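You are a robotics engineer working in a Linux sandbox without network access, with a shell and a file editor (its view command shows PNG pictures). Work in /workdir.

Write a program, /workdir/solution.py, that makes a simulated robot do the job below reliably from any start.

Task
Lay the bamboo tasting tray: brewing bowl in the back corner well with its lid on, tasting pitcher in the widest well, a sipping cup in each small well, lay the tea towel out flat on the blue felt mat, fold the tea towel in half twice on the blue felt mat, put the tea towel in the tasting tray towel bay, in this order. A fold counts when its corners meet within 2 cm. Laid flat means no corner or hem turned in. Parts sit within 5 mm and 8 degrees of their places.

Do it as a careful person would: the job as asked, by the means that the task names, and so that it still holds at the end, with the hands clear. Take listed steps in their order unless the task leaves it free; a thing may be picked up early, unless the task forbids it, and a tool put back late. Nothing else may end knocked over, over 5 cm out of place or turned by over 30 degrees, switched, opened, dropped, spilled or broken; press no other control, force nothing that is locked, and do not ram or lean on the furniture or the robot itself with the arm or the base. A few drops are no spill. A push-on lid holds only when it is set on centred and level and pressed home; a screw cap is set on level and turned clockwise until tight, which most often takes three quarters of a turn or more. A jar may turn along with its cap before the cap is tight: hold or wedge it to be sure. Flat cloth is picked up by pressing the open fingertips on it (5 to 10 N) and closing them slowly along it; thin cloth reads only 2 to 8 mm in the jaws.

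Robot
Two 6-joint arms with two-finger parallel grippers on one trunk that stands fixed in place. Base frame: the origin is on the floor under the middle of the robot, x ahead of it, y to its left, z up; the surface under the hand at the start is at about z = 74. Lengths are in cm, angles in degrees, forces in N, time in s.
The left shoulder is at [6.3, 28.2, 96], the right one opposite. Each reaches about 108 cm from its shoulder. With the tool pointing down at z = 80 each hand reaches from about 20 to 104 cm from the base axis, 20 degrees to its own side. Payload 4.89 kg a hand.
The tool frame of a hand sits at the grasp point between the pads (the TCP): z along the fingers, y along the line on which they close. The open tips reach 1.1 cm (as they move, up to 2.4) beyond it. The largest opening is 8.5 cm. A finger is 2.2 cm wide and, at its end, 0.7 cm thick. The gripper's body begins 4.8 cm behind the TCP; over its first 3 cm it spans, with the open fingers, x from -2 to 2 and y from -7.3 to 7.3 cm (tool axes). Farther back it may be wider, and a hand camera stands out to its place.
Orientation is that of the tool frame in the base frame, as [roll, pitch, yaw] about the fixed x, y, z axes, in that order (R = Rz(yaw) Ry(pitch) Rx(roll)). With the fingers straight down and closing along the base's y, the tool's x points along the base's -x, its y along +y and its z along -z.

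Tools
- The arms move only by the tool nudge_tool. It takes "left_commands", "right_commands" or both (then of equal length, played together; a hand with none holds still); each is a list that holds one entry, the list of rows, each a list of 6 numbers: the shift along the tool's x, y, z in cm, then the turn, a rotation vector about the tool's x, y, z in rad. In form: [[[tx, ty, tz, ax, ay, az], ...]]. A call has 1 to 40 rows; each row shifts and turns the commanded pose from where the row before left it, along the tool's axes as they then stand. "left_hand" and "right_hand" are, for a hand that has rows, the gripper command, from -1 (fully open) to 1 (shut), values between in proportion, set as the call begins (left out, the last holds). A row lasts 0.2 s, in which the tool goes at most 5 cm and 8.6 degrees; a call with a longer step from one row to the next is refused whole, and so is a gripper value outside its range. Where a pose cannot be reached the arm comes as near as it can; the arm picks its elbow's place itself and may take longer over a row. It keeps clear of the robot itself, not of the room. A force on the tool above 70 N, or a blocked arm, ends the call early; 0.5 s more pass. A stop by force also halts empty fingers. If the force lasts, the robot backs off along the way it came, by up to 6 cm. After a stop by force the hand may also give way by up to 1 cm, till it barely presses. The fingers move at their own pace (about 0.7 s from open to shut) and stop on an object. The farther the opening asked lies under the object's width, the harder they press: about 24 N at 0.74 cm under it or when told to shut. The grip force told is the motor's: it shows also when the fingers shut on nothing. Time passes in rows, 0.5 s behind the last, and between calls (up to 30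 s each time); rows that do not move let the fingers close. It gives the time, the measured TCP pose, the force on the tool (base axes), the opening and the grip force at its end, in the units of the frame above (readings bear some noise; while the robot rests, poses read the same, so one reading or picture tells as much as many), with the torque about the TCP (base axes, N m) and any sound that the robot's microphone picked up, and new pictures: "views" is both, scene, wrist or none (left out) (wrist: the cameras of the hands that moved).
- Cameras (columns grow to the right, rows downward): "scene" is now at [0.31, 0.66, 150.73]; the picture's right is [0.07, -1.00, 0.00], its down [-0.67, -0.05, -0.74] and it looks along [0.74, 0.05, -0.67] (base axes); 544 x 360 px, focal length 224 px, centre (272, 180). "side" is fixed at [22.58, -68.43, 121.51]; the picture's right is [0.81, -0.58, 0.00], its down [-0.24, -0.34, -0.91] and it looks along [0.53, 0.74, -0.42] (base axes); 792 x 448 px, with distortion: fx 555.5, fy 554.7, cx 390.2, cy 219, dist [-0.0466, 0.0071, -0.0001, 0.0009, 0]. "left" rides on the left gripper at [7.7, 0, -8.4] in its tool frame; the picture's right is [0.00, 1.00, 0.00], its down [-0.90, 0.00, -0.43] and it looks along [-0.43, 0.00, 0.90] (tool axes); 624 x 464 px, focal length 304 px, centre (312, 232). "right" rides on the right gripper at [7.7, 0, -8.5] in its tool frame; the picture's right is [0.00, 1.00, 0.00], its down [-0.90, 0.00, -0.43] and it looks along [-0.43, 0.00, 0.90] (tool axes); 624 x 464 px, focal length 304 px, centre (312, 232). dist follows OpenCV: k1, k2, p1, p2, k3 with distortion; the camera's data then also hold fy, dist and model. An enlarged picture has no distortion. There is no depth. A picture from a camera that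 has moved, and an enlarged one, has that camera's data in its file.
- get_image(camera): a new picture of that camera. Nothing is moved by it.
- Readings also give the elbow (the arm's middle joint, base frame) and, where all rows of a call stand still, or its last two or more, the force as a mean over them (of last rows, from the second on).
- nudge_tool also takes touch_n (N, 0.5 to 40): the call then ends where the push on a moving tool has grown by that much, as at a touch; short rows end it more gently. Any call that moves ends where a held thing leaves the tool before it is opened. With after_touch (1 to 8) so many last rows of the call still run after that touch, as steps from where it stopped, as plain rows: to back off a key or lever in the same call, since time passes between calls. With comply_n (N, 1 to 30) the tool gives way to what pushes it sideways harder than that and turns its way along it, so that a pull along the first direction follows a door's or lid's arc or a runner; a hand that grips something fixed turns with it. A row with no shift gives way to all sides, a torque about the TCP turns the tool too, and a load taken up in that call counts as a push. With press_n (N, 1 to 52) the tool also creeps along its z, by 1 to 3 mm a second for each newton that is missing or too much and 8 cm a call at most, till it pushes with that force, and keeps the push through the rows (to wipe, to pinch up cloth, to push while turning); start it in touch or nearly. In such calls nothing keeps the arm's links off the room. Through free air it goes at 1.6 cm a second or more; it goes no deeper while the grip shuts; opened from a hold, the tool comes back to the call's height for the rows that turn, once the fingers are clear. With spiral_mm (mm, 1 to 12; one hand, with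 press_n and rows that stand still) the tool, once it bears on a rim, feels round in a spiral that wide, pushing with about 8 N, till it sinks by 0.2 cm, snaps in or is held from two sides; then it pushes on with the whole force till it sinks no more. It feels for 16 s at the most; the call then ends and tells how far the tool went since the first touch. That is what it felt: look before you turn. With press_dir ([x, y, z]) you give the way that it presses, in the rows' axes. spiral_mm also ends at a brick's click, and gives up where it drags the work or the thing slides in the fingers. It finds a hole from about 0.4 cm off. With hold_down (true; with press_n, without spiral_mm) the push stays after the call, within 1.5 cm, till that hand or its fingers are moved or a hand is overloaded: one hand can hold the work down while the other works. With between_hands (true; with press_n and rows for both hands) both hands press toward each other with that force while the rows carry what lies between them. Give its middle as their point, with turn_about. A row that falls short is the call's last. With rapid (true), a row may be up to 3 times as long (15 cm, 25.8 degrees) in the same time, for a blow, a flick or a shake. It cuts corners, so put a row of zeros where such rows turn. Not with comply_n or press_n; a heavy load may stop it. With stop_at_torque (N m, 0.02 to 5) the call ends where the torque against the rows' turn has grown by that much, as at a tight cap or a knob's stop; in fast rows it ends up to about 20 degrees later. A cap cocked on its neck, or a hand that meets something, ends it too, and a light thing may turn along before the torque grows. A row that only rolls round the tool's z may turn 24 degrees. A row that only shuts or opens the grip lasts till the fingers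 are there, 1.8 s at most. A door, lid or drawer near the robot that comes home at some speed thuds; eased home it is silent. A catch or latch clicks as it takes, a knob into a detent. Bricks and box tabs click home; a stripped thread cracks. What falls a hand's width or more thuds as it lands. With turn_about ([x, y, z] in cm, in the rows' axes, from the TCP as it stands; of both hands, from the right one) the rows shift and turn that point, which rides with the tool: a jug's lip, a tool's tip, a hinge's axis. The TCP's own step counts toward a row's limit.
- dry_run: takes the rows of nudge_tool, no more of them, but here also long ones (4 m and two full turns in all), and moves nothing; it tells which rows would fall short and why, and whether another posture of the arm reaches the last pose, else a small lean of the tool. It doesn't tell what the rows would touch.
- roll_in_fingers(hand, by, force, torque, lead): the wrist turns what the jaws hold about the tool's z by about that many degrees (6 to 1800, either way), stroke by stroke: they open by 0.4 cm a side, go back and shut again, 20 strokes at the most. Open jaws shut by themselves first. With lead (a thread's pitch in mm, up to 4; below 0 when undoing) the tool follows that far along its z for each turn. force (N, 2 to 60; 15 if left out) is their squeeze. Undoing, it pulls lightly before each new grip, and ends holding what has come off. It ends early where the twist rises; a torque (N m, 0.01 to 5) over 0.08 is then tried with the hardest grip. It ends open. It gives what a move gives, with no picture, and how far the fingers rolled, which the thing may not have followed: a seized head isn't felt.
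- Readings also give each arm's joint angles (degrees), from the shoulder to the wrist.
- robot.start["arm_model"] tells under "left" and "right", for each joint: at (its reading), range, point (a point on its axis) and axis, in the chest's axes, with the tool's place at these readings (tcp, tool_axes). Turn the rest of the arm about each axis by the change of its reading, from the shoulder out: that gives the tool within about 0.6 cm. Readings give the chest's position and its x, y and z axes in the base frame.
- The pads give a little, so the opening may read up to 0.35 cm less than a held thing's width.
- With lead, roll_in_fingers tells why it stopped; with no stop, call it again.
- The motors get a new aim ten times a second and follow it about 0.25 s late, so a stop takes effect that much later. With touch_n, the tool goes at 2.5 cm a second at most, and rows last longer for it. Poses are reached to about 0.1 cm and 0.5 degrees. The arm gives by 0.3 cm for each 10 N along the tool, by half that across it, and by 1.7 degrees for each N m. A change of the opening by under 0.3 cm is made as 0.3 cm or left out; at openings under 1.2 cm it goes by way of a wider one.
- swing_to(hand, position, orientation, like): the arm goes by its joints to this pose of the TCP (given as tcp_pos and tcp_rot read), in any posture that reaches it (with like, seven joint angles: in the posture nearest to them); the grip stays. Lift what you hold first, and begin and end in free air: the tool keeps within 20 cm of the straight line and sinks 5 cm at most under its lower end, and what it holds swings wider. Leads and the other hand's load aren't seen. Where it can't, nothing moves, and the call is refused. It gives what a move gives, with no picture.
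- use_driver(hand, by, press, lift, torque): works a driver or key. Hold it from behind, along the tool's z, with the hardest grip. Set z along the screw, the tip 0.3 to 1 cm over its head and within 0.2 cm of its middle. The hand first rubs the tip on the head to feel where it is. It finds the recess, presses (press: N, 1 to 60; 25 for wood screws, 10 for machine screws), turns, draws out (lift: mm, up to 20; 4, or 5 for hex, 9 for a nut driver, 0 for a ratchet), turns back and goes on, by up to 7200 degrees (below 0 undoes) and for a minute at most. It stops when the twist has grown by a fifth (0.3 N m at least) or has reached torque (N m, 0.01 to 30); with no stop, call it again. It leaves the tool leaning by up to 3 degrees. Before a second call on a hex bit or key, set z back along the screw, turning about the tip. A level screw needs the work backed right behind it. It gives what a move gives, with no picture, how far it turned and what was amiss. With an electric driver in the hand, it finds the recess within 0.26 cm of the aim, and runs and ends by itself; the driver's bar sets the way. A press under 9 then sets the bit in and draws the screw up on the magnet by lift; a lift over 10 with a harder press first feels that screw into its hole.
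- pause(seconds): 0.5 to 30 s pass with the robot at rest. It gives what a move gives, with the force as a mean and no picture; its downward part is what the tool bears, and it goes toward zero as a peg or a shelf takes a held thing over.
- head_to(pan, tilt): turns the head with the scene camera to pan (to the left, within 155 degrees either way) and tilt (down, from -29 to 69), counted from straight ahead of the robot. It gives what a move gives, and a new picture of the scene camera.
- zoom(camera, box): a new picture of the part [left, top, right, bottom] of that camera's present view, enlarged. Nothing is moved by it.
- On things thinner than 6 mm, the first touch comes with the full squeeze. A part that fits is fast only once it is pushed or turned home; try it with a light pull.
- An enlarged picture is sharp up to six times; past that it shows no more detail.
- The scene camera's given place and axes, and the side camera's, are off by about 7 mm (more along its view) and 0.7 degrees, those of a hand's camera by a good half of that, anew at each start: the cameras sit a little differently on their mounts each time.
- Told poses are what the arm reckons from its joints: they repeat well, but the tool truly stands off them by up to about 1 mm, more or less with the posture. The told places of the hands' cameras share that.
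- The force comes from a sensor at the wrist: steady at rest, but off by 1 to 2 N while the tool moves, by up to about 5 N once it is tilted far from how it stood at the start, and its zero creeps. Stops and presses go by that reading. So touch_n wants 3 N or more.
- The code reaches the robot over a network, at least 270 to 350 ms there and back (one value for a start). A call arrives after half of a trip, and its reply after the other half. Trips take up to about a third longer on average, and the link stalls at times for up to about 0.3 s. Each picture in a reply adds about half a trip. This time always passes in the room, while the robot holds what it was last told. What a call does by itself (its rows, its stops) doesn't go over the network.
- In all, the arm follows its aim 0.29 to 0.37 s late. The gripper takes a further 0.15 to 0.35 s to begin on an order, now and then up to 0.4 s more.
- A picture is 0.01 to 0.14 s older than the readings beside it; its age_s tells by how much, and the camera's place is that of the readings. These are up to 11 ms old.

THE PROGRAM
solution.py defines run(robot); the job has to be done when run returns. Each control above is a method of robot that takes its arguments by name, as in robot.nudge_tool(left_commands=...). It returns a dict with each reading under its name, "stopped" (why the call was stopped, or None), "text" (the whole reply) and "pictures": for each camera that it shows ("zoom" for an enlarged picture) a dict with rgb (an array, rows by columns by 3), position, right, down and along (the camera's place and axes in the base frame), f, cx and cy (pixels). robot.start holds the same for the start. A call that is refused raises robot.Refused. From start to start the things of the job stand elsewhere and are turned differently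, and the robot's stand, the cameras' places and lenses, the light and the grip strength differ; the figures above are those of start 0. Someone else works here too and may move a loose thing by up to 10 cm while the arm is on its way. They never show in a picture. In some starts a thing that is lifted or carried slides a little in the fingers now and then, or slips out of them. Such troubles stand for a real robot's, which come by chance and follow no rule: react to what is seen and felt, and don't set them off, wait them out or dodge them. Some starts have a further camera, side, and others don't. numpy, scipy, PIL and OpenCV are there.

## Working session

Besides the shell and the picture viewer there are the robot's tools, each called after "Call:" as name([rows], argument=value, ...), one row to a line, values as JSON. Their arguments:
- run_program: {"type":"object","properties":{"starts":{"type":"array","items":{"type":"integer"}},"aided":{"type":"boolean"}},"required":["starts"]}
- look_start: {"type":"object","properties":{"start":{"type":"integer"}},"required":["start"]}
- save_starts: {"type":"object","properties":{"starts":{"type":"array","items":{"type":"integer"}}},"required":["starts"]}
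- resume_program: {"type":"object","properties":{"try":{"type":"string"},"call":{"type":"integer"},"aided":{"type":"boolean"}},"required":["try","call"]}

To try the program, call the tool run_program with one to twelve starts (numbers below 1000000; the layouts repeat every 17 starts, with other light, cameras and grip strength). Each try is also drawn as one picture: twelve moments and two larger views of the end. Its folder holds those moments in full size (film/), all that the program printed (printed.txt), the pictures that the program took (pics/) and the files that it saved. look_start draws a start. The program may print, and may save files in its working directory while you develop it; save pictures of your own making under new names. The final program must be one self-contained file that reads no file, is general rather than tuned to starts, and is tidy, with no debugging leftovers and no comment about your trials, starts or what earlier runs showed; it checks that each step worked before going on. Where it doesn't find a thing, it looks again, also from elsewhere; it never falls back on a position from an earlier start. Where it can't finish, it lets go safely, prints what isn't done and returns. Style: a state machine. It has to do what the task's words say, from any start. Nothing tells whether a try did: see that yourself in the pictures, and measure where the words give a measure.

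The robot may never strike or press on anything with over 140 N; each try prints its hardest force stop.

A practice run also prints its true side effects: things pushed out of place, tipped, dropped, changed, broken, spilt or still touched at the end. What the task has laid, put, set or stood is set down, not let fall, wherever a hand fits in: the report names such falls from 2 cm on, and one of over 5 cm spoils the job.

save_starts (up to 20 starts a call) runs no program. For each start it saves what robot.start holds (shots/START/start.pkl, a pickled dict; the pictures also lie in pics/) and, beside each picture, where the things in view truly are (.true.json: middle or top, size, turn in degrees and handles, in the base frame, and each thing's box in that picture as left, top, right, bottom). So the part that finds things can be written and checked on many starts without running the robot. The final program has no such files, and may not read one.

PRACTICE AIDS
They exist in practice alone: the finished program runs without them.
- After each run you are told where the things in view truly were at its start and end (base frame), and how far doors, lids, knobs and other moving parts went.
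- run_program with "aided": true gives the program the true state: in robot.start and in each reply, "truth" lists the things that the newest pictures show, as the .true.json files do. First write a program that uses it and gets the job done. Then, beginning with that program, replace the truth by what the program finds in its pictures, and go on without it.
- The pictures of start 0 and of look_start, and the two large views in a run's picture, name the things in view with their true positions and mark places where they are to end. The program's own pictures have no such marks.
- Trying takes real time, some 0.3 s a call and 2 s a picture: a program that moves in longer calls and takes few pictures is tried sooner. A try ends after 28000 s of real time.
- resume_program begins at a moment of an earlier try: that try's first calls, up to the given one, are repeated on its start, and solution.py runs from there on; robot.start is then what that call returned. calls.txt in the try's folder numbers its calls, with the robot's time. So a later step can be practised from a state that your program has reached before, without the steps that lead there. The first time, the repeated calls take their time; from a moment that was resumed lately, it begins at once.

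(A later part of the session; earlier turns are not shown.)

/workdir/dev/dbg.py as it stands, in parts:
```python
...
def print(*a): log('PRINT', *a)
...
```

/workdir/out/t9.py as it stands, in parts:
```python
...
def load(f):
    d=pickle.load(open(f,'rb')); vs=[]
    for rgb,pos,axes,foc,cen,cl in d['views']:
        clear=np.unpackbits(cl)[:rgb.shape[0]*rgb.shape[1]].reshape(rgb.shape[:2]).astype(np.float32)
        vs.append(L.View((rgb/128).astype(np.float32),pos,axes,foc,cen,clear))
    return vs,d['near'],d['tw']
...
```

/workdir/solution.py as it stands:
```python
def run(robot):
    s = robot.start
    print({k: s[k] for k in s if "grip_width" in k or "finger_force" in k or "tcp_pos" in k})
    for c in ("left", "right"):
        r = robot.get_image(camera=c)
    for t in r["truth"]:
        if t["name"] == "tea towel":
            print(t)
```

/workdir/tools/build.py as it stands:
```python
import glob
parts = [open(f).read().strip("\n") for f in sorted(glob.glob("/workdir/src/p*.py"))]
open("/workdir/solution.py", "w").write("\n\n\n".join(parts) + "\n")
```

Call:
resume_program(try="043_start121", call=318, aided=true)

```text
start 121: the program ran to its end; ended at 630 s after 2 calls; force stops 0; side effects: none; picture: runs/044_start121/film.png
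truly, at the start (base frame, cm): bamboo tasting tray middle [74.0, 32.7, 75.1], turned -86.0 degrees; brewing bowl middle [93.2, 45.3, 76.4], turned 11.0 degrees; tasting pitcher middle [94.6, 27.7, 76.4], turned -10.0 degrees; sipping cup middle [90.8, 19.5, 75.4], turned -14.0 degrees; sipping cup middle [101.0, 17.4, 75.4], turned 21.0 degrees; brewing bowl lid middle [96.8, 35.9, 75.3], turned 2.0 degrees; tea towel middle [77.4, -31.9, 75.4], its own corners [[80.0, -33.5, 74.1], [85.5, -37.3, 74.1], [72.6, -39.1, 74.1], [66.9, -22.2, 74.7]], 37% lying open; blue felt mat top [81.0, -5.5, 74.4], turned -90.0 degrees; tasting tray towel bay top [74.4, 25.9, 74.6], turned -86.0 degrees; bamboo size sign middle [74.0, -56.0, 80.9], turned -85.0 degrees; folded green t-shirt middle [74.3, -55.7, 77.1], turned -89.0 degrees; folded green t-shirt middle [75.4, -56.4, 75.0], turned -91.0 degrees
truly, at the end (base frame, cm): bamboo tasting tray middle [74.0, 32.7, 75.1], turned -86.0 degrees; brewing bowl middle [78.0, 46.6, 77.7], turned 11.0 degrees; tasting pitcher middle [78.5, 39.9, 77.7], turned 2.0 degrees; sipping cup middle [68.1, 45.9, 76.7], turned -14.0 degrees; sipping cup middle [68.7, 39.3, 76.7], turned 66.0 degrees; brewing bowl lid middle [78.0, 46.5, 80.8], turned 33.0 degrees; tea towel middle [63.1, -5.0, 74.9], its own corners [[56.7, -11.4, 73.3], [56.5, -11.1, 72.2], [57.0, -11.8, 72.4], [62.9, -10.0, 74.4]], 23% lying open; blue felt mat top [81.0, -5.5, 74.4], turned -90.0 degrees; tasting tray towel bay top [74.4, 25.9, 74.6], turned -86.0 degrees
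{'left_tcp_pos': [41.57, 5.84, 98.57], 'left_grip_width': 8.52, 'left_finger_force': 0.1, 'right_tcp_pos': [41.52, -16.18, 98.51], 'right_grip_width': 8.52, 'right_finger_force': 0.2}
{'name': 'tea towel', 'centre': [63.1, -5.0, 74.9], 'corners': [[70.0, 1.9, 74.8], [56.1, 1.9, 73.8], [57.0, -11.8, 72.4], [69.2, -11.9, 74.8]], 'top_z': 76.6, 'own_corners': [[56.7, -11.4, 73.3], [56.5, -11.1, 72.2], [57.0, -11.8, 72.4], [62.9, -10.0, 74.4]], 'lies_open': 0.23}
```

Call:
resume_program(try="043_start121", call=296, aided=true)

```text
start 121: the program ran to its end; ended at 593 s after 2 calls; force stops 0; side effects: none; picture: runs/045_start121/film.png
truly, at the start (base frame, cm): bamboo tasting tray middle [74.0, 32.7, 75.1], turned -86.0 degrees; brewing bowl middle [93.2, 45.3, 76.4], turned 11.0 degrees; tasting pitcher middle [94.6, 27.7, 76.4], turned -10.0 degrees; sipping cup middle [90.8, 19.5, 75.4], turned -14.0 degrees; sipping cup middle [101.0, 17.4, 75.4], turned 21.0 degrees; brewing bowl lid middle [96.8, 35.9, 75.3], turned 2.0 degrees; tea towel middle [77.4, -31.9, 75.4], its own corners [[80.0, -33.5, 74.1], [85.5, -37.3, 74.1], [72.6, -39.1, 74.1], [66.9, -22.2, 74.7]], 37% lying open; blue felt mat top [81.0, -5.5, 74.4], turned -90.0 degrees; tasting tray towel bay top [74.4, 25.9, 74.6], turned -86.0 degrees; bamboo size sign middle [74.0, -56.0, 80.9], turned -85.0 degrees; folded green t-shirt middle [74.3, -55.7, 77.1], turned -89.0 degrees; folded green t-shirt middle [75.4, -56.4, 75.0], turned -91.0 degrees
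truly, at the end (base frame, cm): bamboo tasting tray middle [74.0, 32.7, 75.1], turned -86.0 degrees; brewing bowl middle [78.0, 46.6, 77.7], turned 11.0 degrees; tasting pitcher middle [78.5, 39.9, 77.7], turned 2.0 degrees; sipping cup middle [68.1, 45.9, 76.7], turned -14.0 degrees; sipping cup middle [68.7, 39.3, 76.7], turned 66.0 degrees; brewing bowl lid middle [78.0, 46.5, 80.8], turned 33.0 degrees; tea towel middle [73.4, -5.6, 74.9], its own corners [[67.4, -12.5, 75.4], [66.5, -12.3, 75.5], [66.8, -12.8, 74.5], [67.3, -9.8, 75.3]], 26% lying open; blue felt mat top [81.0, -5.5, 74.4], turned -90.0 degrees; tasting tray towel bay top [74.4, 25.9, 74.6], turned -86.0 degrees
{'left_tcp_pos': [70.53, 6.39, 103.37], 'left_grip_width': 8.52, 'left_finger_force': 0.1, 'right_tcp_pos': [70.48, -15.66, 103.44], 'right_grip_width': 8.52, 'right_finger_force': 0.2}
{'name': 'tea towel', 'centre': [73.4, -5.6, 74.9], 'corners': [[80.4, 1.8, 75.4], [65.8, 0.5, 75.6], [66.8, -12.8, 74.5], [81.1, -12.1, 74.9]], 'top_z': 76.2, 'own_corners': [[67.4, -12.5, 75.4], [66.5, -12.3, 75.5], [66.8, -12.8, 74.5], [67.3, -9.8, 75.3]], 'lies_open': 0.26}
```

Call:
resume_program(try="043_start121", call=272, aided=true)

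```text
start 121: the program ran to its end; ended at 531 s after 2 calls; force stops 0; side effects: none; picture: runs/046_start121/film.png
truly, at the start (base frame, cm): bamboo tasting tray middle [74.0, 32.7, 75.1], turned -86.0 degrees; brewing bowl middle [93.2, 45.3, 76.4], turned 11.0 degrees; tasting pitcher middle [94.6, 27.7, 76.4], turned -10.0 degrees; sipping cup middle [90.8, 19.5, 75.4], turned -14.0 degrees; sipping cup middle [101.0, 17.4, 75.4], turned 21.0 degrees; brewing bowl lid middle [96.8, 35.9, 75.3], turned 2.0 degrees; tea towel middle [77.4, -31.9, 75.4], its own corners [[80.0, -33.5, 74.1], [85.5, -37.3, 74.1], [72.6, -39.1, 74.1], [66.9, -22.2, 74.7]], 37% lying open; blue felt mat top [81.0, -5.5, 74.4], turned -90.0 degrees; tasting tray towel bay top [74.4, 25.9, 74.6], turned -86.0 degrees; bamboo size sign middle [74.0, -56.0, 80.9], turned -85.0 degrees; folded green t-shirt middle [74.3, -55.7, 77.1], turned -89.0 degrees; folded green t-shirt middle [75.4, -56.4, 75.0], turned -91.0 degrees
truly, at the end (base frame, cm): bamboo tasting tray middle [74.0, 32.7, 75.1], turned -86.0 degrees; brewing bowl middle [78.0, 46.6, 77.7], turned 11.0 degrees; tasting pitcher middle [78.5, 39.9, 77.7], turned 2.0 degrees; sipping cup middle [68.1, 45.9, 76.7], turned -14.0 degrees; sipping cup middle [68.7, 39.3, 76.7], turned 66.0 degrees; brewing bowl lid middle [78.0, 46.5, 80.8], turned 33.0 degrees; tea towel middle [71.0, -4.7, 74.5], its own corners [[56.7, -11.1, 73.9], [56.6, -11.2, 73.4], [85.8, -11.2, 74.5], [85.6, -9.1, 74.7]], 51% lying open; blue felt mat top [81.0, -5.5, 74.4], turned -90.0 degrees; tasting tray towel bay top [74.4, 25.9, 74.6], turned -86.0 degrees
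{'left_tcp_pos': [41.5, 6.89, 98.63], 'left_grip_width': 8.52, 'left_finger_force': 0.1, 'right_tcp_pos': [41.45, -15.18, 98.58], 'right_grip_width': 8.47, 'right_finger_force': 0.2}
{'name': 'tea towel', 'centre': [71.0, -4.7, 74.5], 'corners': [[85.4, 2.3, 74.7], [56.3, 2.2, 73.5], [56.6, -11.2, 73.4], [85.8, -11.2, 74.5]], 'top_z': 76.0, 'own_corners': [[56.7, -11.1, 73.9], [56.6, -11.2, 73.4], [85.8, -11.2, 74.5], [85.6, -9.1, 74.7]], 'lies_open': 0.51}
```

```bash
cd /workdir && python tools/build.py && cd runs/043_start121/pics && ls *.png | awk -F_ '$1>=225 && $1<=310' | tr '\n' ' '; cat > /workdir/tools/crops.py <<'EOF'
import cv2, numpy as np, sys
# crops.py half cols files...  -> out/m.png, centred on the towel
h=int(sys.argv[1]); cols=int(sys.argv[2]); W=1600//cols
def crop(f):
    im=cv2.imread(f); hsv=cv2.cvtColor(im,cv2.COLOR_BGR2HSV)
    m=(((hsv[...,0]<10)|(hsv[...,0]>172))&(hsv[...,1]>90)&(hsv[...,2]>60)).astype(np.uint8)
    n,l,s,c=cv2.connectedComponentsWithStats(m); k=1+np.argmax(s[1:,4]); x,y=c[k].astype(int)
    im=cv2.copyMakeBorder(im,h,h,h,h,cv2.BORDER_CONSTANT)
    o=cv2.resize(im[y:y+2*h,x:x+2*h],(W,W),interpolation=cv2.INTER_CUBIC); cv2.putText(o,f[-34:],(3,14),0,.5,(0,255,255)); return o
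ims=[crop(f) for f in sys.argv[3:]]
while len(ims)%cols: ims.append(ims[0]*0)
cv2.imwrite('/workdir/out/m.png',np.vstack([np.hstack(ims[i:i+cols]) for i in range(0,len(ims),cols)]))
EOF
```

```text
225_left.png 226_right.png 228_left.png 229_right.png 255_left.png 256_right.png 258_left.png 259_right.png 279_left.png 280_right.png 282_left.png 283_right.png 295_left.png 296_right.png 298_left.png 299_right.png 308_left.png 309_right.png 
```

```bash
cd /workdir/runs/043_start121/pics && python /workdir/tools/crops.py 150 3 225_left.png 226_right.png 255_left.png 256_right.png 279_left.png 280_right.png 295_left.png 296_right.png 309_right.png
```

```text
(no output)
```

View /workdir/out/m.png

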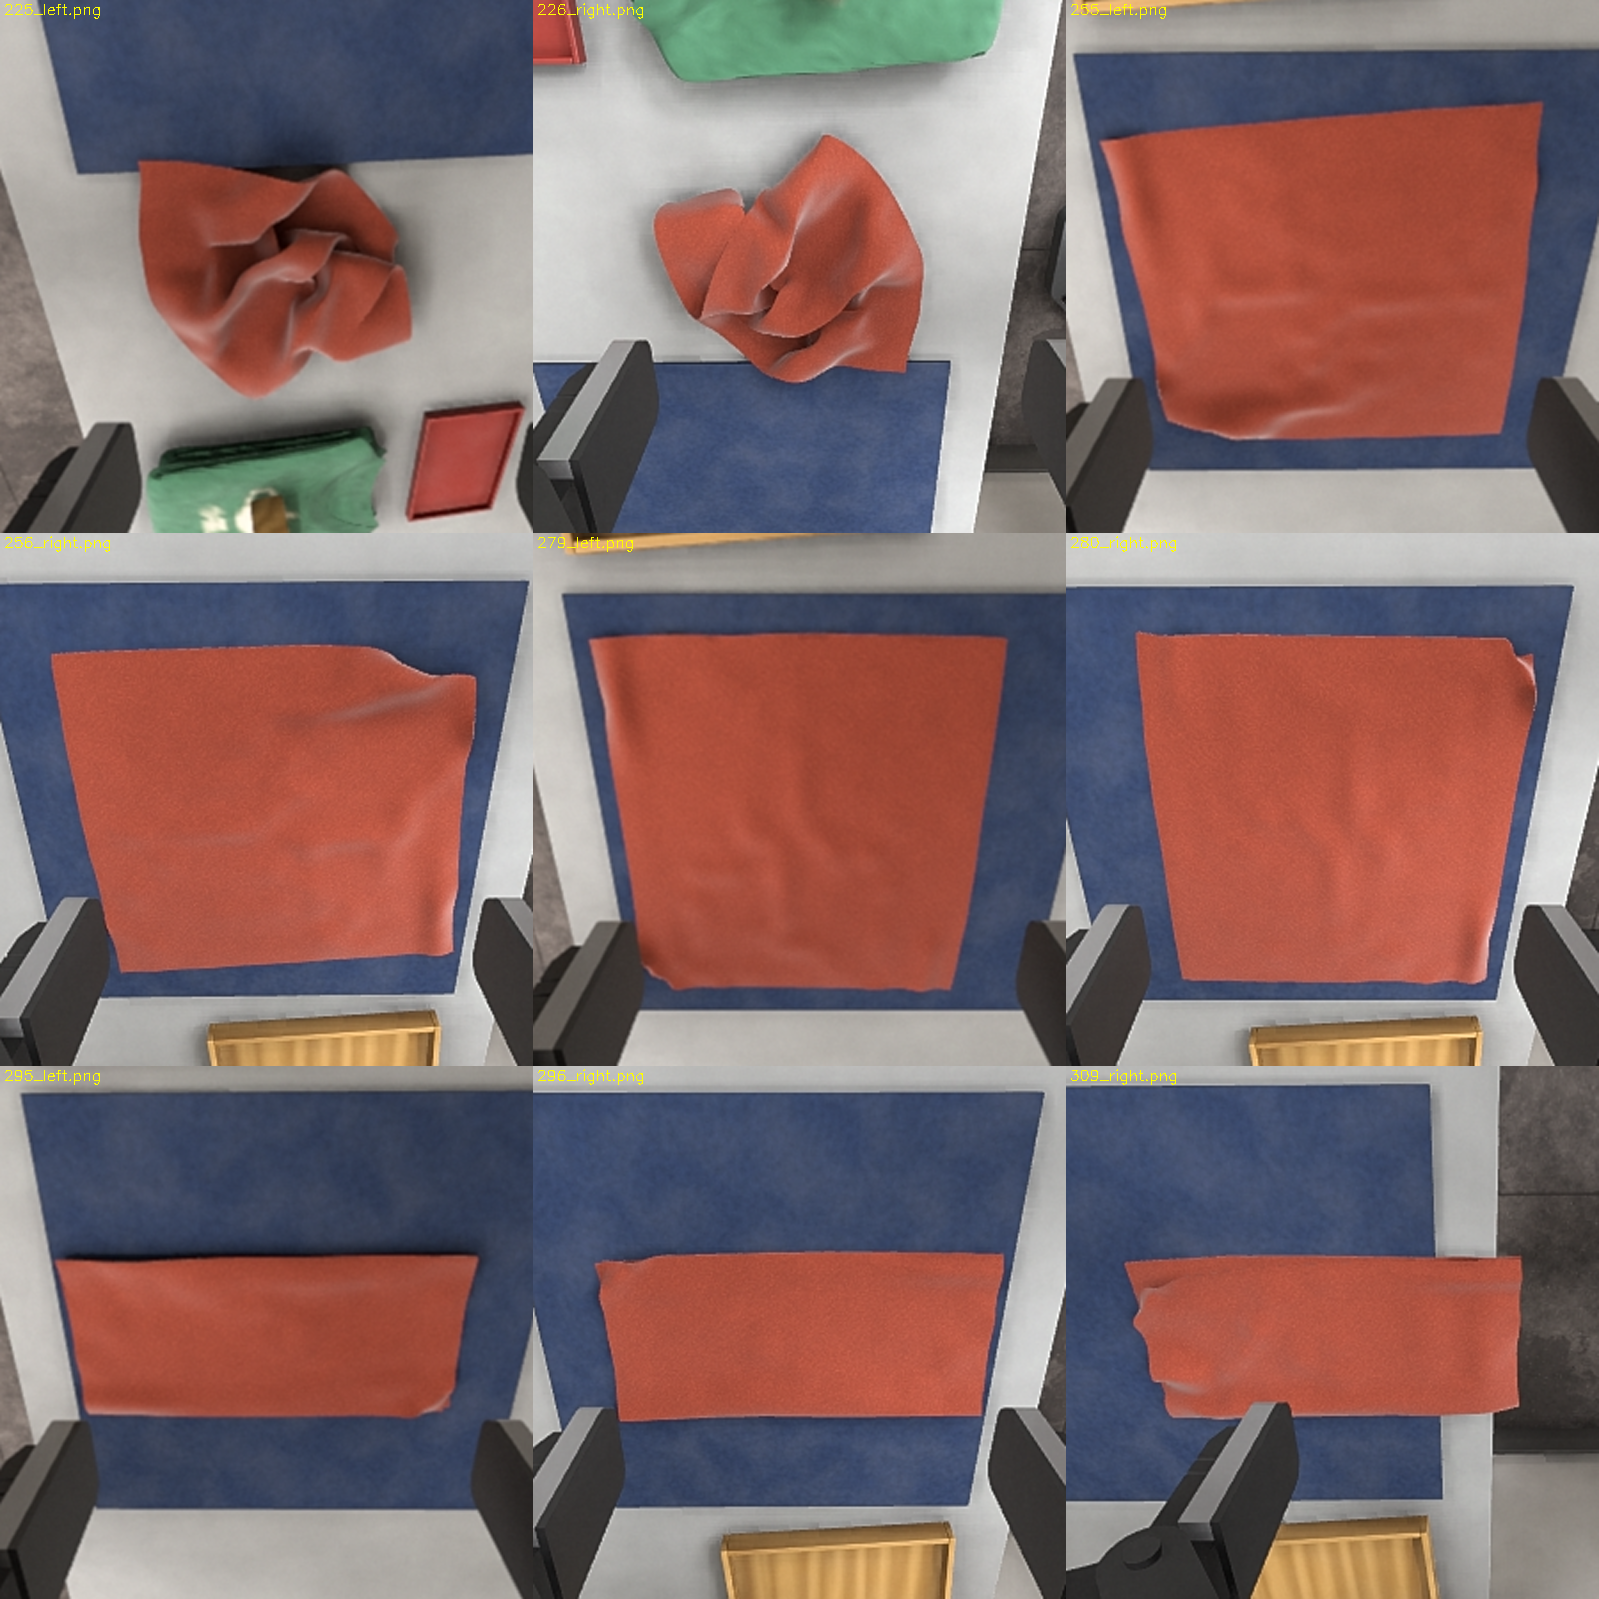

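```bash
cd /workdir; cat dev/h.py dev/x.py dev/dbg.py; cat tools/s.py
```

```text
from itertools import combinations

# ---- harness
import traceback
R_={}
def own(): r=R_['r']; return np.array(r.tw['own_corners']) if r.tw else np.zeros((4,3))
def gaps():
    O=own(); return {f'{a}{b}':round(dist(O[a],O[b]),1) for a,b in combinations(range(4),2) if dist(O[a],O[b])<(9 if R_['j'].visits['fold_again']==0 else 99)}
_ti=Towel.__init__
def _ti2(s,views,near,z=CLOTH_Z): s.views=views; _ti(s,views,near,z)
Towel.__init__=_ti2
def snap(t,name,marks=()):
    r=R_['r']; P=Patch(t.centre,(20,22),0.1); ims=[P.seen(v,v.rgb,MAT_Z) for v in t.views]; cl=[P.seen(v,v.clear,MAT_Z)[...,None] for v in t.views]
    im=np.clip(255*sum(i*k for i,k in zip(ims,cl))/np.maximum(sum(cl),1e-3),0,255).astype(np.uint8)[::-1,::-1,::-1].copy()
    def px(p): q=(np.asarray(p)[:2]-P.low)/P.step; return int(im.shape[1]-1-q[1]),int(im.shape[0]-1-q[0])
    for p in own(): cv2.circle(im,px(p),4,(0,255,255),1)
    for p in t.outline[::3]: im[min(max(px(p)[1],0),im.shape[0]-1),min(max(px(p)[0],0),im.shape[1]-1)]=255
    if r.tw: cv2.putText(im,'%d%% z%.1f g%.1f'%(100*r.tw['lies_open'],r.tw['top_z'],max(gaps().values(),default=0)),(5,im.shape[0]-8),0,.7,(0,255,255),2)
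    cv2.imwrite('v_%03d_%s.png'%(r.n,name),im)
    pickle.dump(dict(views=[(np.clip(v.rgb*128,0,255).astype(np.uint8),v.position,v.axes,v.focal,v.centre,np.packbits(v.clear>.5)) for v in t.views],near=t.patch.points.mean((0,1)),tw=r.tw),open('d_%03d_%s.pkl'%(r.n,name),'wb'))
    log('LOOK',r.n,name,'area %.0f'%t.area,t.box.centre,round(t.box.yaw,1),t.box.size,'fill %.2f'%(t.area/t.box.size.prod()),t.whole,'max',max(gaps().values(),default=0),r.tw and r.tw['lies_open'],r.tw and r.tw['top_z'],gaps(),own().tolist())
def jaw(h,name):
    r=R_['r']; p=r.zoom(camera=h,box=[192,150,432,330])['pictures']['zoom']; cv2.imwrite('j_%03d_%s_%s.png'%(r.n,name,h[0]),p['rgb'][...,::-1])
def wrapm(cls,name,after):
    f=getattr(cls,name)
    def g(s,*a,**k):
        out=f(s,*a,**k); after(s,out,*a); return out
    g.__name__=name; setattr(cls,name,g)
def _clamped(s,out,t,ov,n):
    b=own().tolist(); jaw('right','clamp'); n>2 and jaw('left','clamp'); log('CLAMP',[s.body.opening(h) for h in HANDS],np.round(list(ov.values()),2),'HELD',own().tolist(),s.tips('left'),s.tips('right'))
wrapm(Cloth,'clamp',_clamped)
def _over(s,out,t):
    if max(out.values())>0:
        j=R_['j']; L=j.lengths or dict(left=0,right=0)
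        log('OVER',np.round(list(out.values()),2),'top',np.round([s.edge-t.extent(y)[0] for y in s.lanes(t).values()],2),'far',np.round([s.edge+L[h]-t.extent(y)[1] for h,y in s.lanes(t).items()],2),'true',[(round(58.5-p[0],1),round(p[2]-74,1),round(p[1])) for p in own().tolist() if p[0]<59.5])
        log('NOTE','o%.1f,%.1f'%tuple(out.values()))
wrapm(Cloth,'overhangs',_over)
wrapm(Spreading,'stretch',lambda s,o,t: log('SPAN',o,t))
wrapm(Cloth,'take',lambda s,o,t,P: log('TOOK',[(s.body.opening(h),s.body.squeeze(h)) for h in P]))
def _insp(s,out):
    snap(s.towel,getattr(out,'__name__','end'))
wrapm(Job,'inspect_towel',_insp)
SKIP_TRAY=False
class Dev(Job):
    def inspect_tray(self):
        if not SKIP_TRAY: return super().inspect_tray()
        if self.stage==STOWED: return None
        self.survey(); self.tray_laid=True; return self.find_towel
def run(robot):
    r=R_['r']=Spy(robot); R_['v']=which(robot)
    try: j=R_['j']=Dev(r); variant(R_['v'],j); j.run(); log('END',j.stage,dict(j.visits),r.last.get('time_s'))
    except Exception: log('CRASH',traceback.format_exc()[-900:])
def variant(v,j): pass
SKIP_TRAY=True
MOST_VISITS.update(spread_towel=2)
def side(name):
    r=R_['r']
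    for h in HANDS:
        p=r.get_image(camera=h)['pictures'][h]; cv2.imwrite('s_%03d_%s_%s.png'%(r.n,name,h[0]),p['rgb'][...,::-1])
def variant(v,j):
    twice=v%3==1; log('VARIANT','twice' if twice else 'once')
    if twice: MOST_VISITS.update(spread_towel=3)
    jd=Job.judge
    def judge(s,t):
        st,step=jd(s,t)
        if twice and st==SPREAD and s.visits['spread_towel']==1: return CRUMPLED,s.spread_towel
        return st,step
    Job.judge=judge
    cl=Cloth.clamp
    def clamp(s,t,d,n):
        b=s.body; mv=b.move
        def move(paths,**k):
            if k.get('touch_n')==8:
                side('a%d'%n); out=mv(paths,**k); side('c%d'%n); out and log('NOTE','stop'); return out
            return mv(paths,**k)
        b.move=move
        try: return cl(s,t,d,n)
        finally: del b.move
    Cloth.clamp=clamp


# ---- development helpers
import pickle, time, builtins, re
_T0 = time.time()
def log(*a):
    with open('log.txt', 'a') as f: f.write(' '.join(str(x) for x in a) + '\n')
def print(*a): log('PRINT', *a)
np.set_printoptions(precision=2, suppress=True, linewidth=200)
class Spy:
    def __init__(s, robot):
        s._r = robot; s.start = robot.start; s.Refused = robot.Refused; s.n = 0; s.truth = {}; s.tw = None; s.seen = {}; s._note(robot.start)
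    def _note(s, r):
        for t in r.get('truth') or []:
            s.truth[t['name']] = t
            if 'centre' in t and t['name'] != 'tea towel':
                old = s.seen.setdefault(t['name'], [])
                key = [*t['centre'], t.get('tilt', 0) / 10]
                if s.n and old and 'shirt' not in t['name'] and min(np.linalg.norm(np.array(o) - key) for o in old) > 0.25: log('      MOVED', t['name'], t['centre'], t['yaw'], t.get('tilt'))
                old.append(key)
            if t['name'] == 'tea towel':
                if s.tw is None or t['own_corners'] != s.tw['own_corners']: log('      tw', t['own_corners'], t['top_z'], t['lies_open'])
                s.tw = t
    def __getattr__(s, name):
        f = getattr(s._r, name)
        def g(**k):
            r = f(**k); s.n += 1; s.last = r
            if name == 'nudge_tool':
                hs = [h for h in ('left', 'right') if h + '_commands' in k]
                o = {a: b for a, b in k.items() if a in ('press_n', 'touch_n', 'spiral_mm')}
                log(f"  [{s.n} t={r['time_s']} {time.time()-_T0:.0f}s n={len(k[hs[0]+'_commands'][0])} {o or ''}]", *[f"{h[0]} {r[h+'_tcp_pos']} F{r[h+'_ft_force']} w={r[h+'_grip_width']} g={r[h+'_finger_force']}" for h in hs], (r['stopped'] or '')[:90])
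                for l in r['text'].split('\n'):
                    if l.split(':')[0] not in r and not l.startswith('stopped'): log('      >', l[:200])
            elif name == 'dry_run': log(f"  [{s.n} dry]", r['text'][:200])
            elif name != 'get_image': log(f"  [{s.n} {name}]")
            else: log(f"  [{s.n} pic {k['camera']}]")
            s._note(r)
            return r
        return g
def which(robot):
    return int(np.argmin(np.linalg.norm(np.array([[70.15, 30.19, 101.57], [63.51, 34.08, 103.96], [52.51, 30.75, 98.34], [56.02, 32.42, 102.75], [63.52, 26.09, 102.34], [67.89, 40.35, 104.45], [52.42, 29.17, 98.96], [69.75, 31.92, 101.77], [66.79, 31.86, 104.71], [67.82, 31.49, 98.75], [56.86, 23.07, 106.98], [53.35, 32.15, 99.97], [59.67, 20.04, 105.21], [66.89, 32.83, 103.63], [65.36, 34.39, 104.49], [56.09, 25.23, 99.61], [64.35, 37.31, 106.19]]) - robot.start['left_tcp_pos'], axis=1)))
#!/usr/bin/env python3
"""one line per start: states with area/gap"""
import sys,re,glob
run=sys.argv[1]
for d in sorted(glob.glob(f'/workdir/runs/{run}_start*'),key=lambda d:int(d.split('start')[1])):
    out=[]
    try: L=open(d+'/log.txt').read().split('\n')
    except OSError: L=['PRINT '+l for l in open(d+'/printed.txt').read().split('\n') if l]
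    for l in L:
        l=l.replace('np.float64','')
        m=re.match(r'LOOK \d+ (\w+) area (\d+) \[.*?\] \S+ \[\s*([\d.]+)\s+([\d.]+)\s*\] fill (\S+) (\w+) max (\S+) (\S+) (\S+)',l)
        if m:
            st,a,sx,sy,fill,wh,g,op,tz=m.groups()
            if int(a) in range(270,292) and not out[1:]: continue
            out.append(f"{st[:6]}({a} z{tz[1:]})" if int(a)>500 else f"{st[:6]}({float(sx):.1f}x{float(sy):.1f} {fill[1:]} g{g})")
        elif l.startswith('VARIANT'): out.append('V'+l[8:])
        elif l.startswith('PRINT'): out.append('<'+l[6:70]+'>')
        elif l.startswith('CLAMP'): out.append('c'+l[6:l.index(']')+1].replace(' ',''))
        elif l.startswith('CRASH'): out.append('CRASH')
        elif l.startswith('NOTE'): out.append(l[5:])
    out=[o for i,o in enumerate(out) if i==0 or o!=out[i-1]]
    print(d.split('start')[1]+':',' '.join(out))
```

```bash
cd /workdir && cat > tools/towelpics.py <<'EOF'
import sys,glob,json,re,numpy as np
# lists the overhead look pairs (right camera) of a try
def looks(d):
    out=[]
    for f in sorted(glob.glob(d+'/pics/*_right.json')):
        j=json.load(open(f)); p=j['position']
        if p[2]>106 and int(f.split('/')[-1][:3])>120 and abs(j['along'][0])<0.2: out.append(f[:-5]+'.png')
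    return out
if __name__=='__main__':
    for d in sorted(glob.glob(f'/workdir/runs/{sys.argv[1]}_start*')):
        L=looks(d); print(L[int(sys.argv[2])])
EOF
python tools/crops.py 130 4 $(python tools/towelpics.py 043 1)
```

```text
(no output)
```

View /workdir/out/m.png

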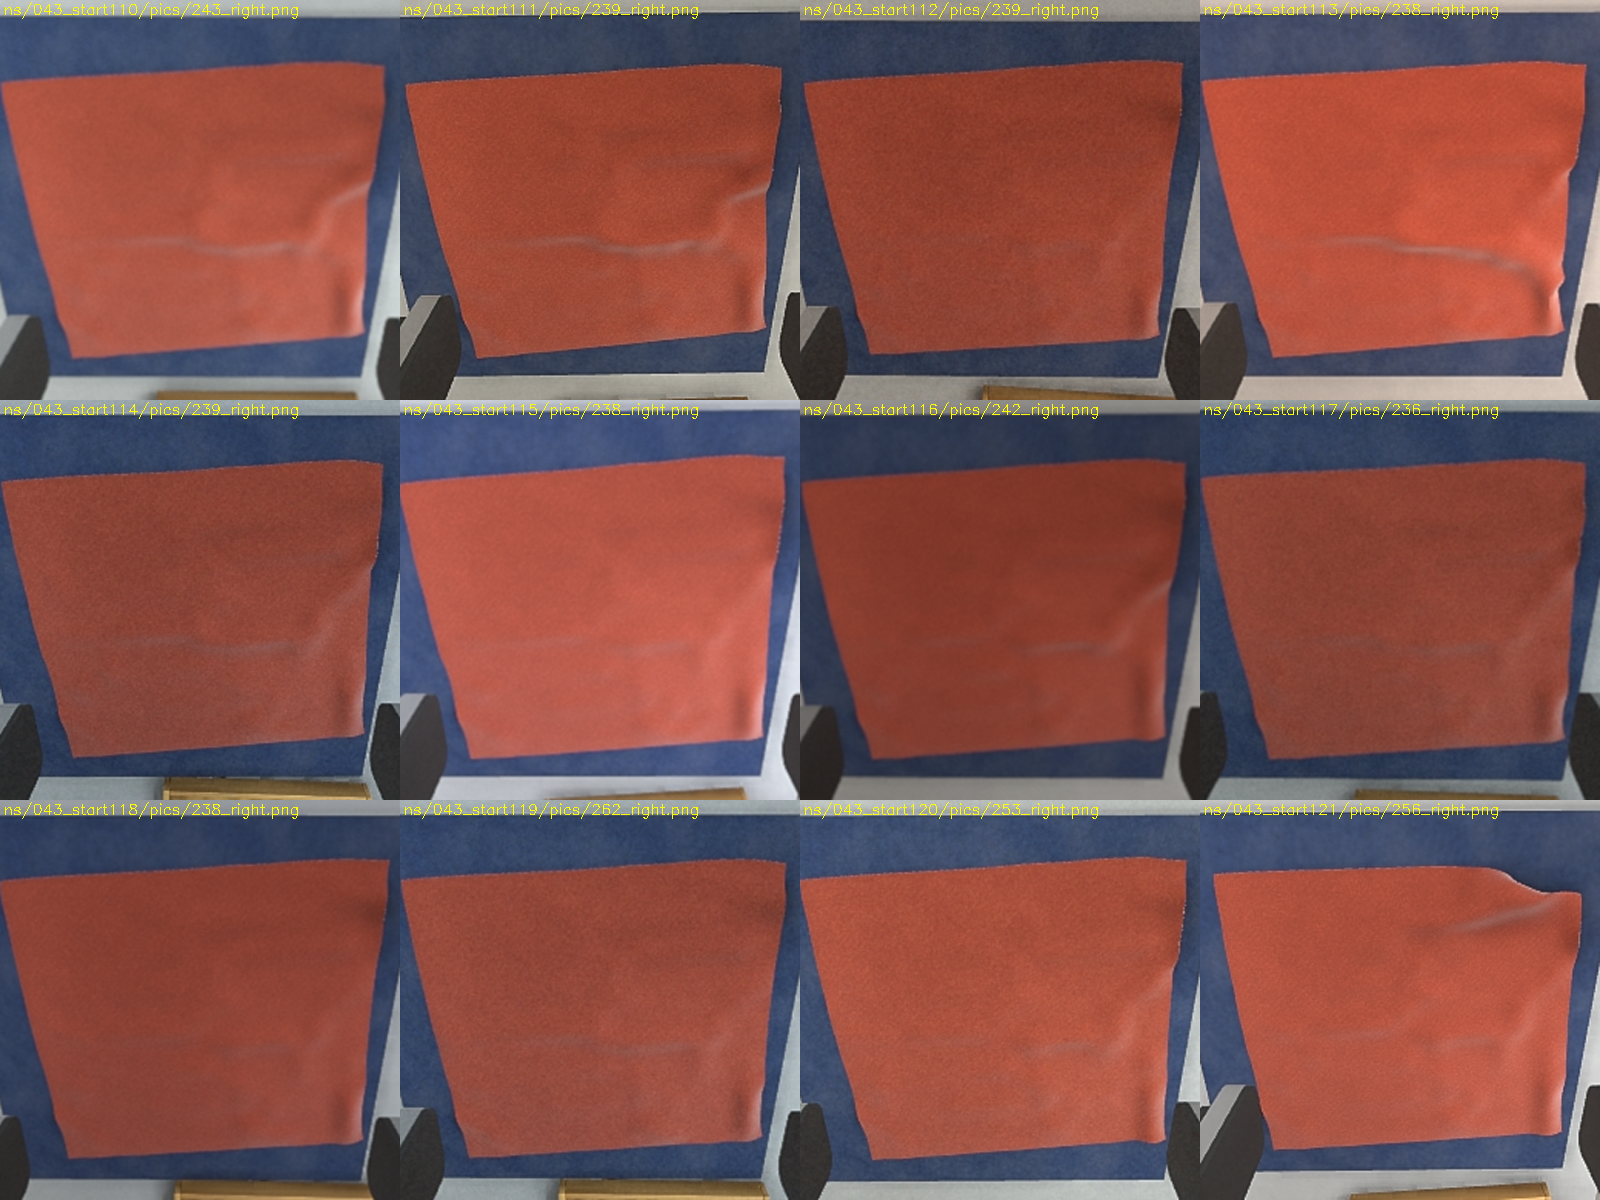

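```bash
cd /workdir/runs/043_start111 && tail -52 calls.txt | awk '{printf "%s:%s:%s ", $1,$2,substr($4,1,3)}'; echo; ls pics/*.png | tail -22 | tr '\n' ' '; cd pics; python /workdir/tools/crops.py 70 6 $(ls *.png | tail -22 | head -18)
```

```text
276:571.6:dry 277:574.1:nud 278:579.3:nud 279:581.9:nud 280:584.1:nud 281:587.6:nud 282:588.8:nud 283:590.8:nud 284:592.0:nud 285:593.7:nud 286:597.1:nud 287:597.5:get 288:598.0:get 289:600.6:nud 290:601.0:get 291:601.6:get 292:604.4:nud 293:606.0:nud 294:607.5:nud 295:610.1:nud 296:612.5:nud 297:614.9:nud 298:615.2:get 299:615.8:get 300:618.1:nud 301:618.5:get 302:619.1:get 303:621.4:nud 304:621.9:dry 305:624.6:nud 306:630.7:nud 307:633.4:nud 308:640.8:nud 309:645.4:nud 310:647.2:nud 311:649.0:nud 312:650.3:nud 313:653.9:nud 314:656.5:nud 315:656.8:get 316:657.4:get 317:661.5:nud 318:663.9:nud 319:664.2:get 320:666.4:nud 321:666.8:get 322:669.3:nud 323:669.7:get 324:672.0:nud 325:672.4:get 326:680.1:nud 327:684.3:nud 
pics/297_left.png pics/300_left.png pics/302_left.png pics/303_right.png pics/310_left.png pics/311_right.png pics/314_left.png pics/315_right.png pics/328_left.png pics/329_right.png pics/332_left.png pics/333_right.png pics/340_left.png pics/341_right.png pics/343_left.png pics/344_right.png pics/358_left.png pics/359_right.png pics/363_left.png pics/365_left.png pics/367_left.png pics/369_left.png Traceback (most recent call last):
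  File "/workdir/tools/crops.py", line 10, in <module>
    ims=[crop(f) for f in sys.argv[3:]]
         ~~~~^^^
  File "/workdir/tools/crops.py", line 7, in crop
    n,l,s,c=cv2.connectedComponentsWithStats(m); k=1+np.argmax(s[1:,4]); x,y=c[k].astype(int)
                                                     ~~~~~~~~~^^^^^^^^^
    return _wrapfunc(a, 'argmax', axis=axis, out=out, **kwds)
    return bound(*args, **kwds)
ValueError: attempt to get argmax of an empty sequence
```

View /workdir/out/m.png

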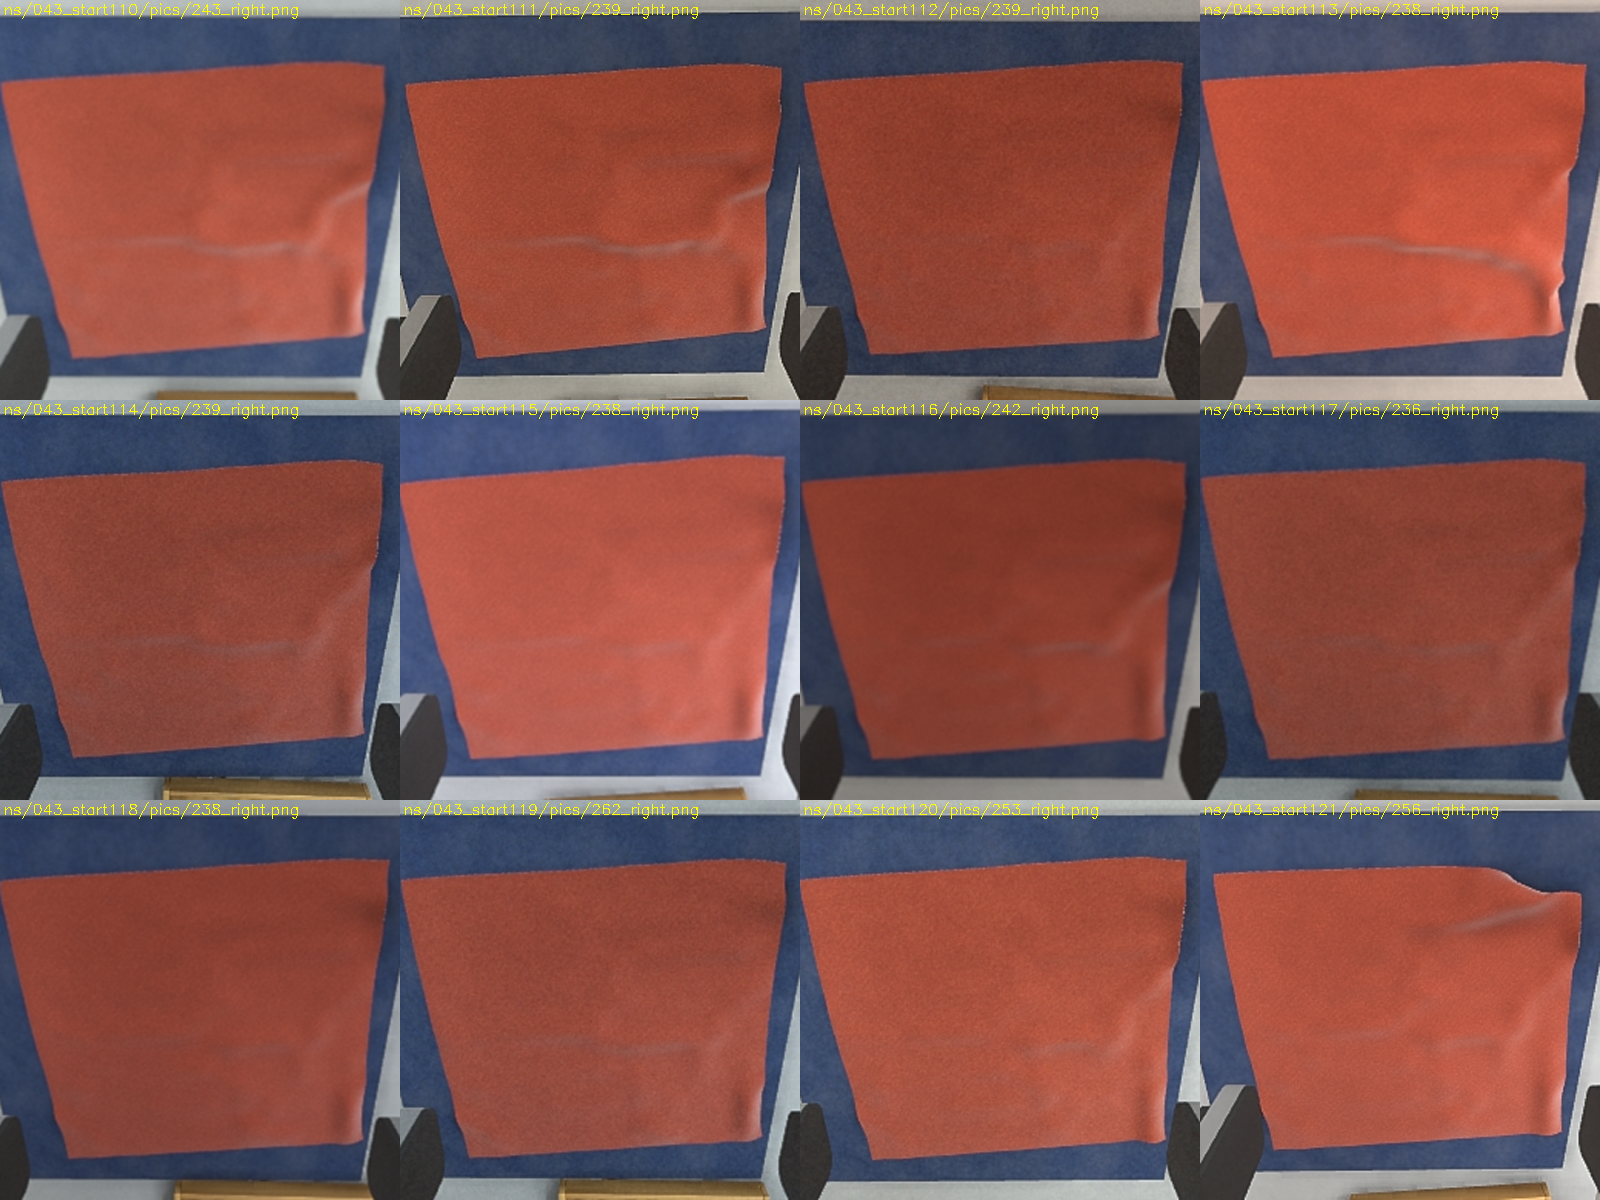

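```bash
cd /workdir/runs/043_start111/pics; python /workdir/tools/crops.py 70 6 302_left.png 303_right.png 310_left.png 311_right.png 314_left.png 315_right.png 328_left.png 329_right.png 332_left.png 333_right.png 340_left.png 341_right.png 343_left.png 344_right.png 358_left.png 359_right.png
```

```text
(no output)
```

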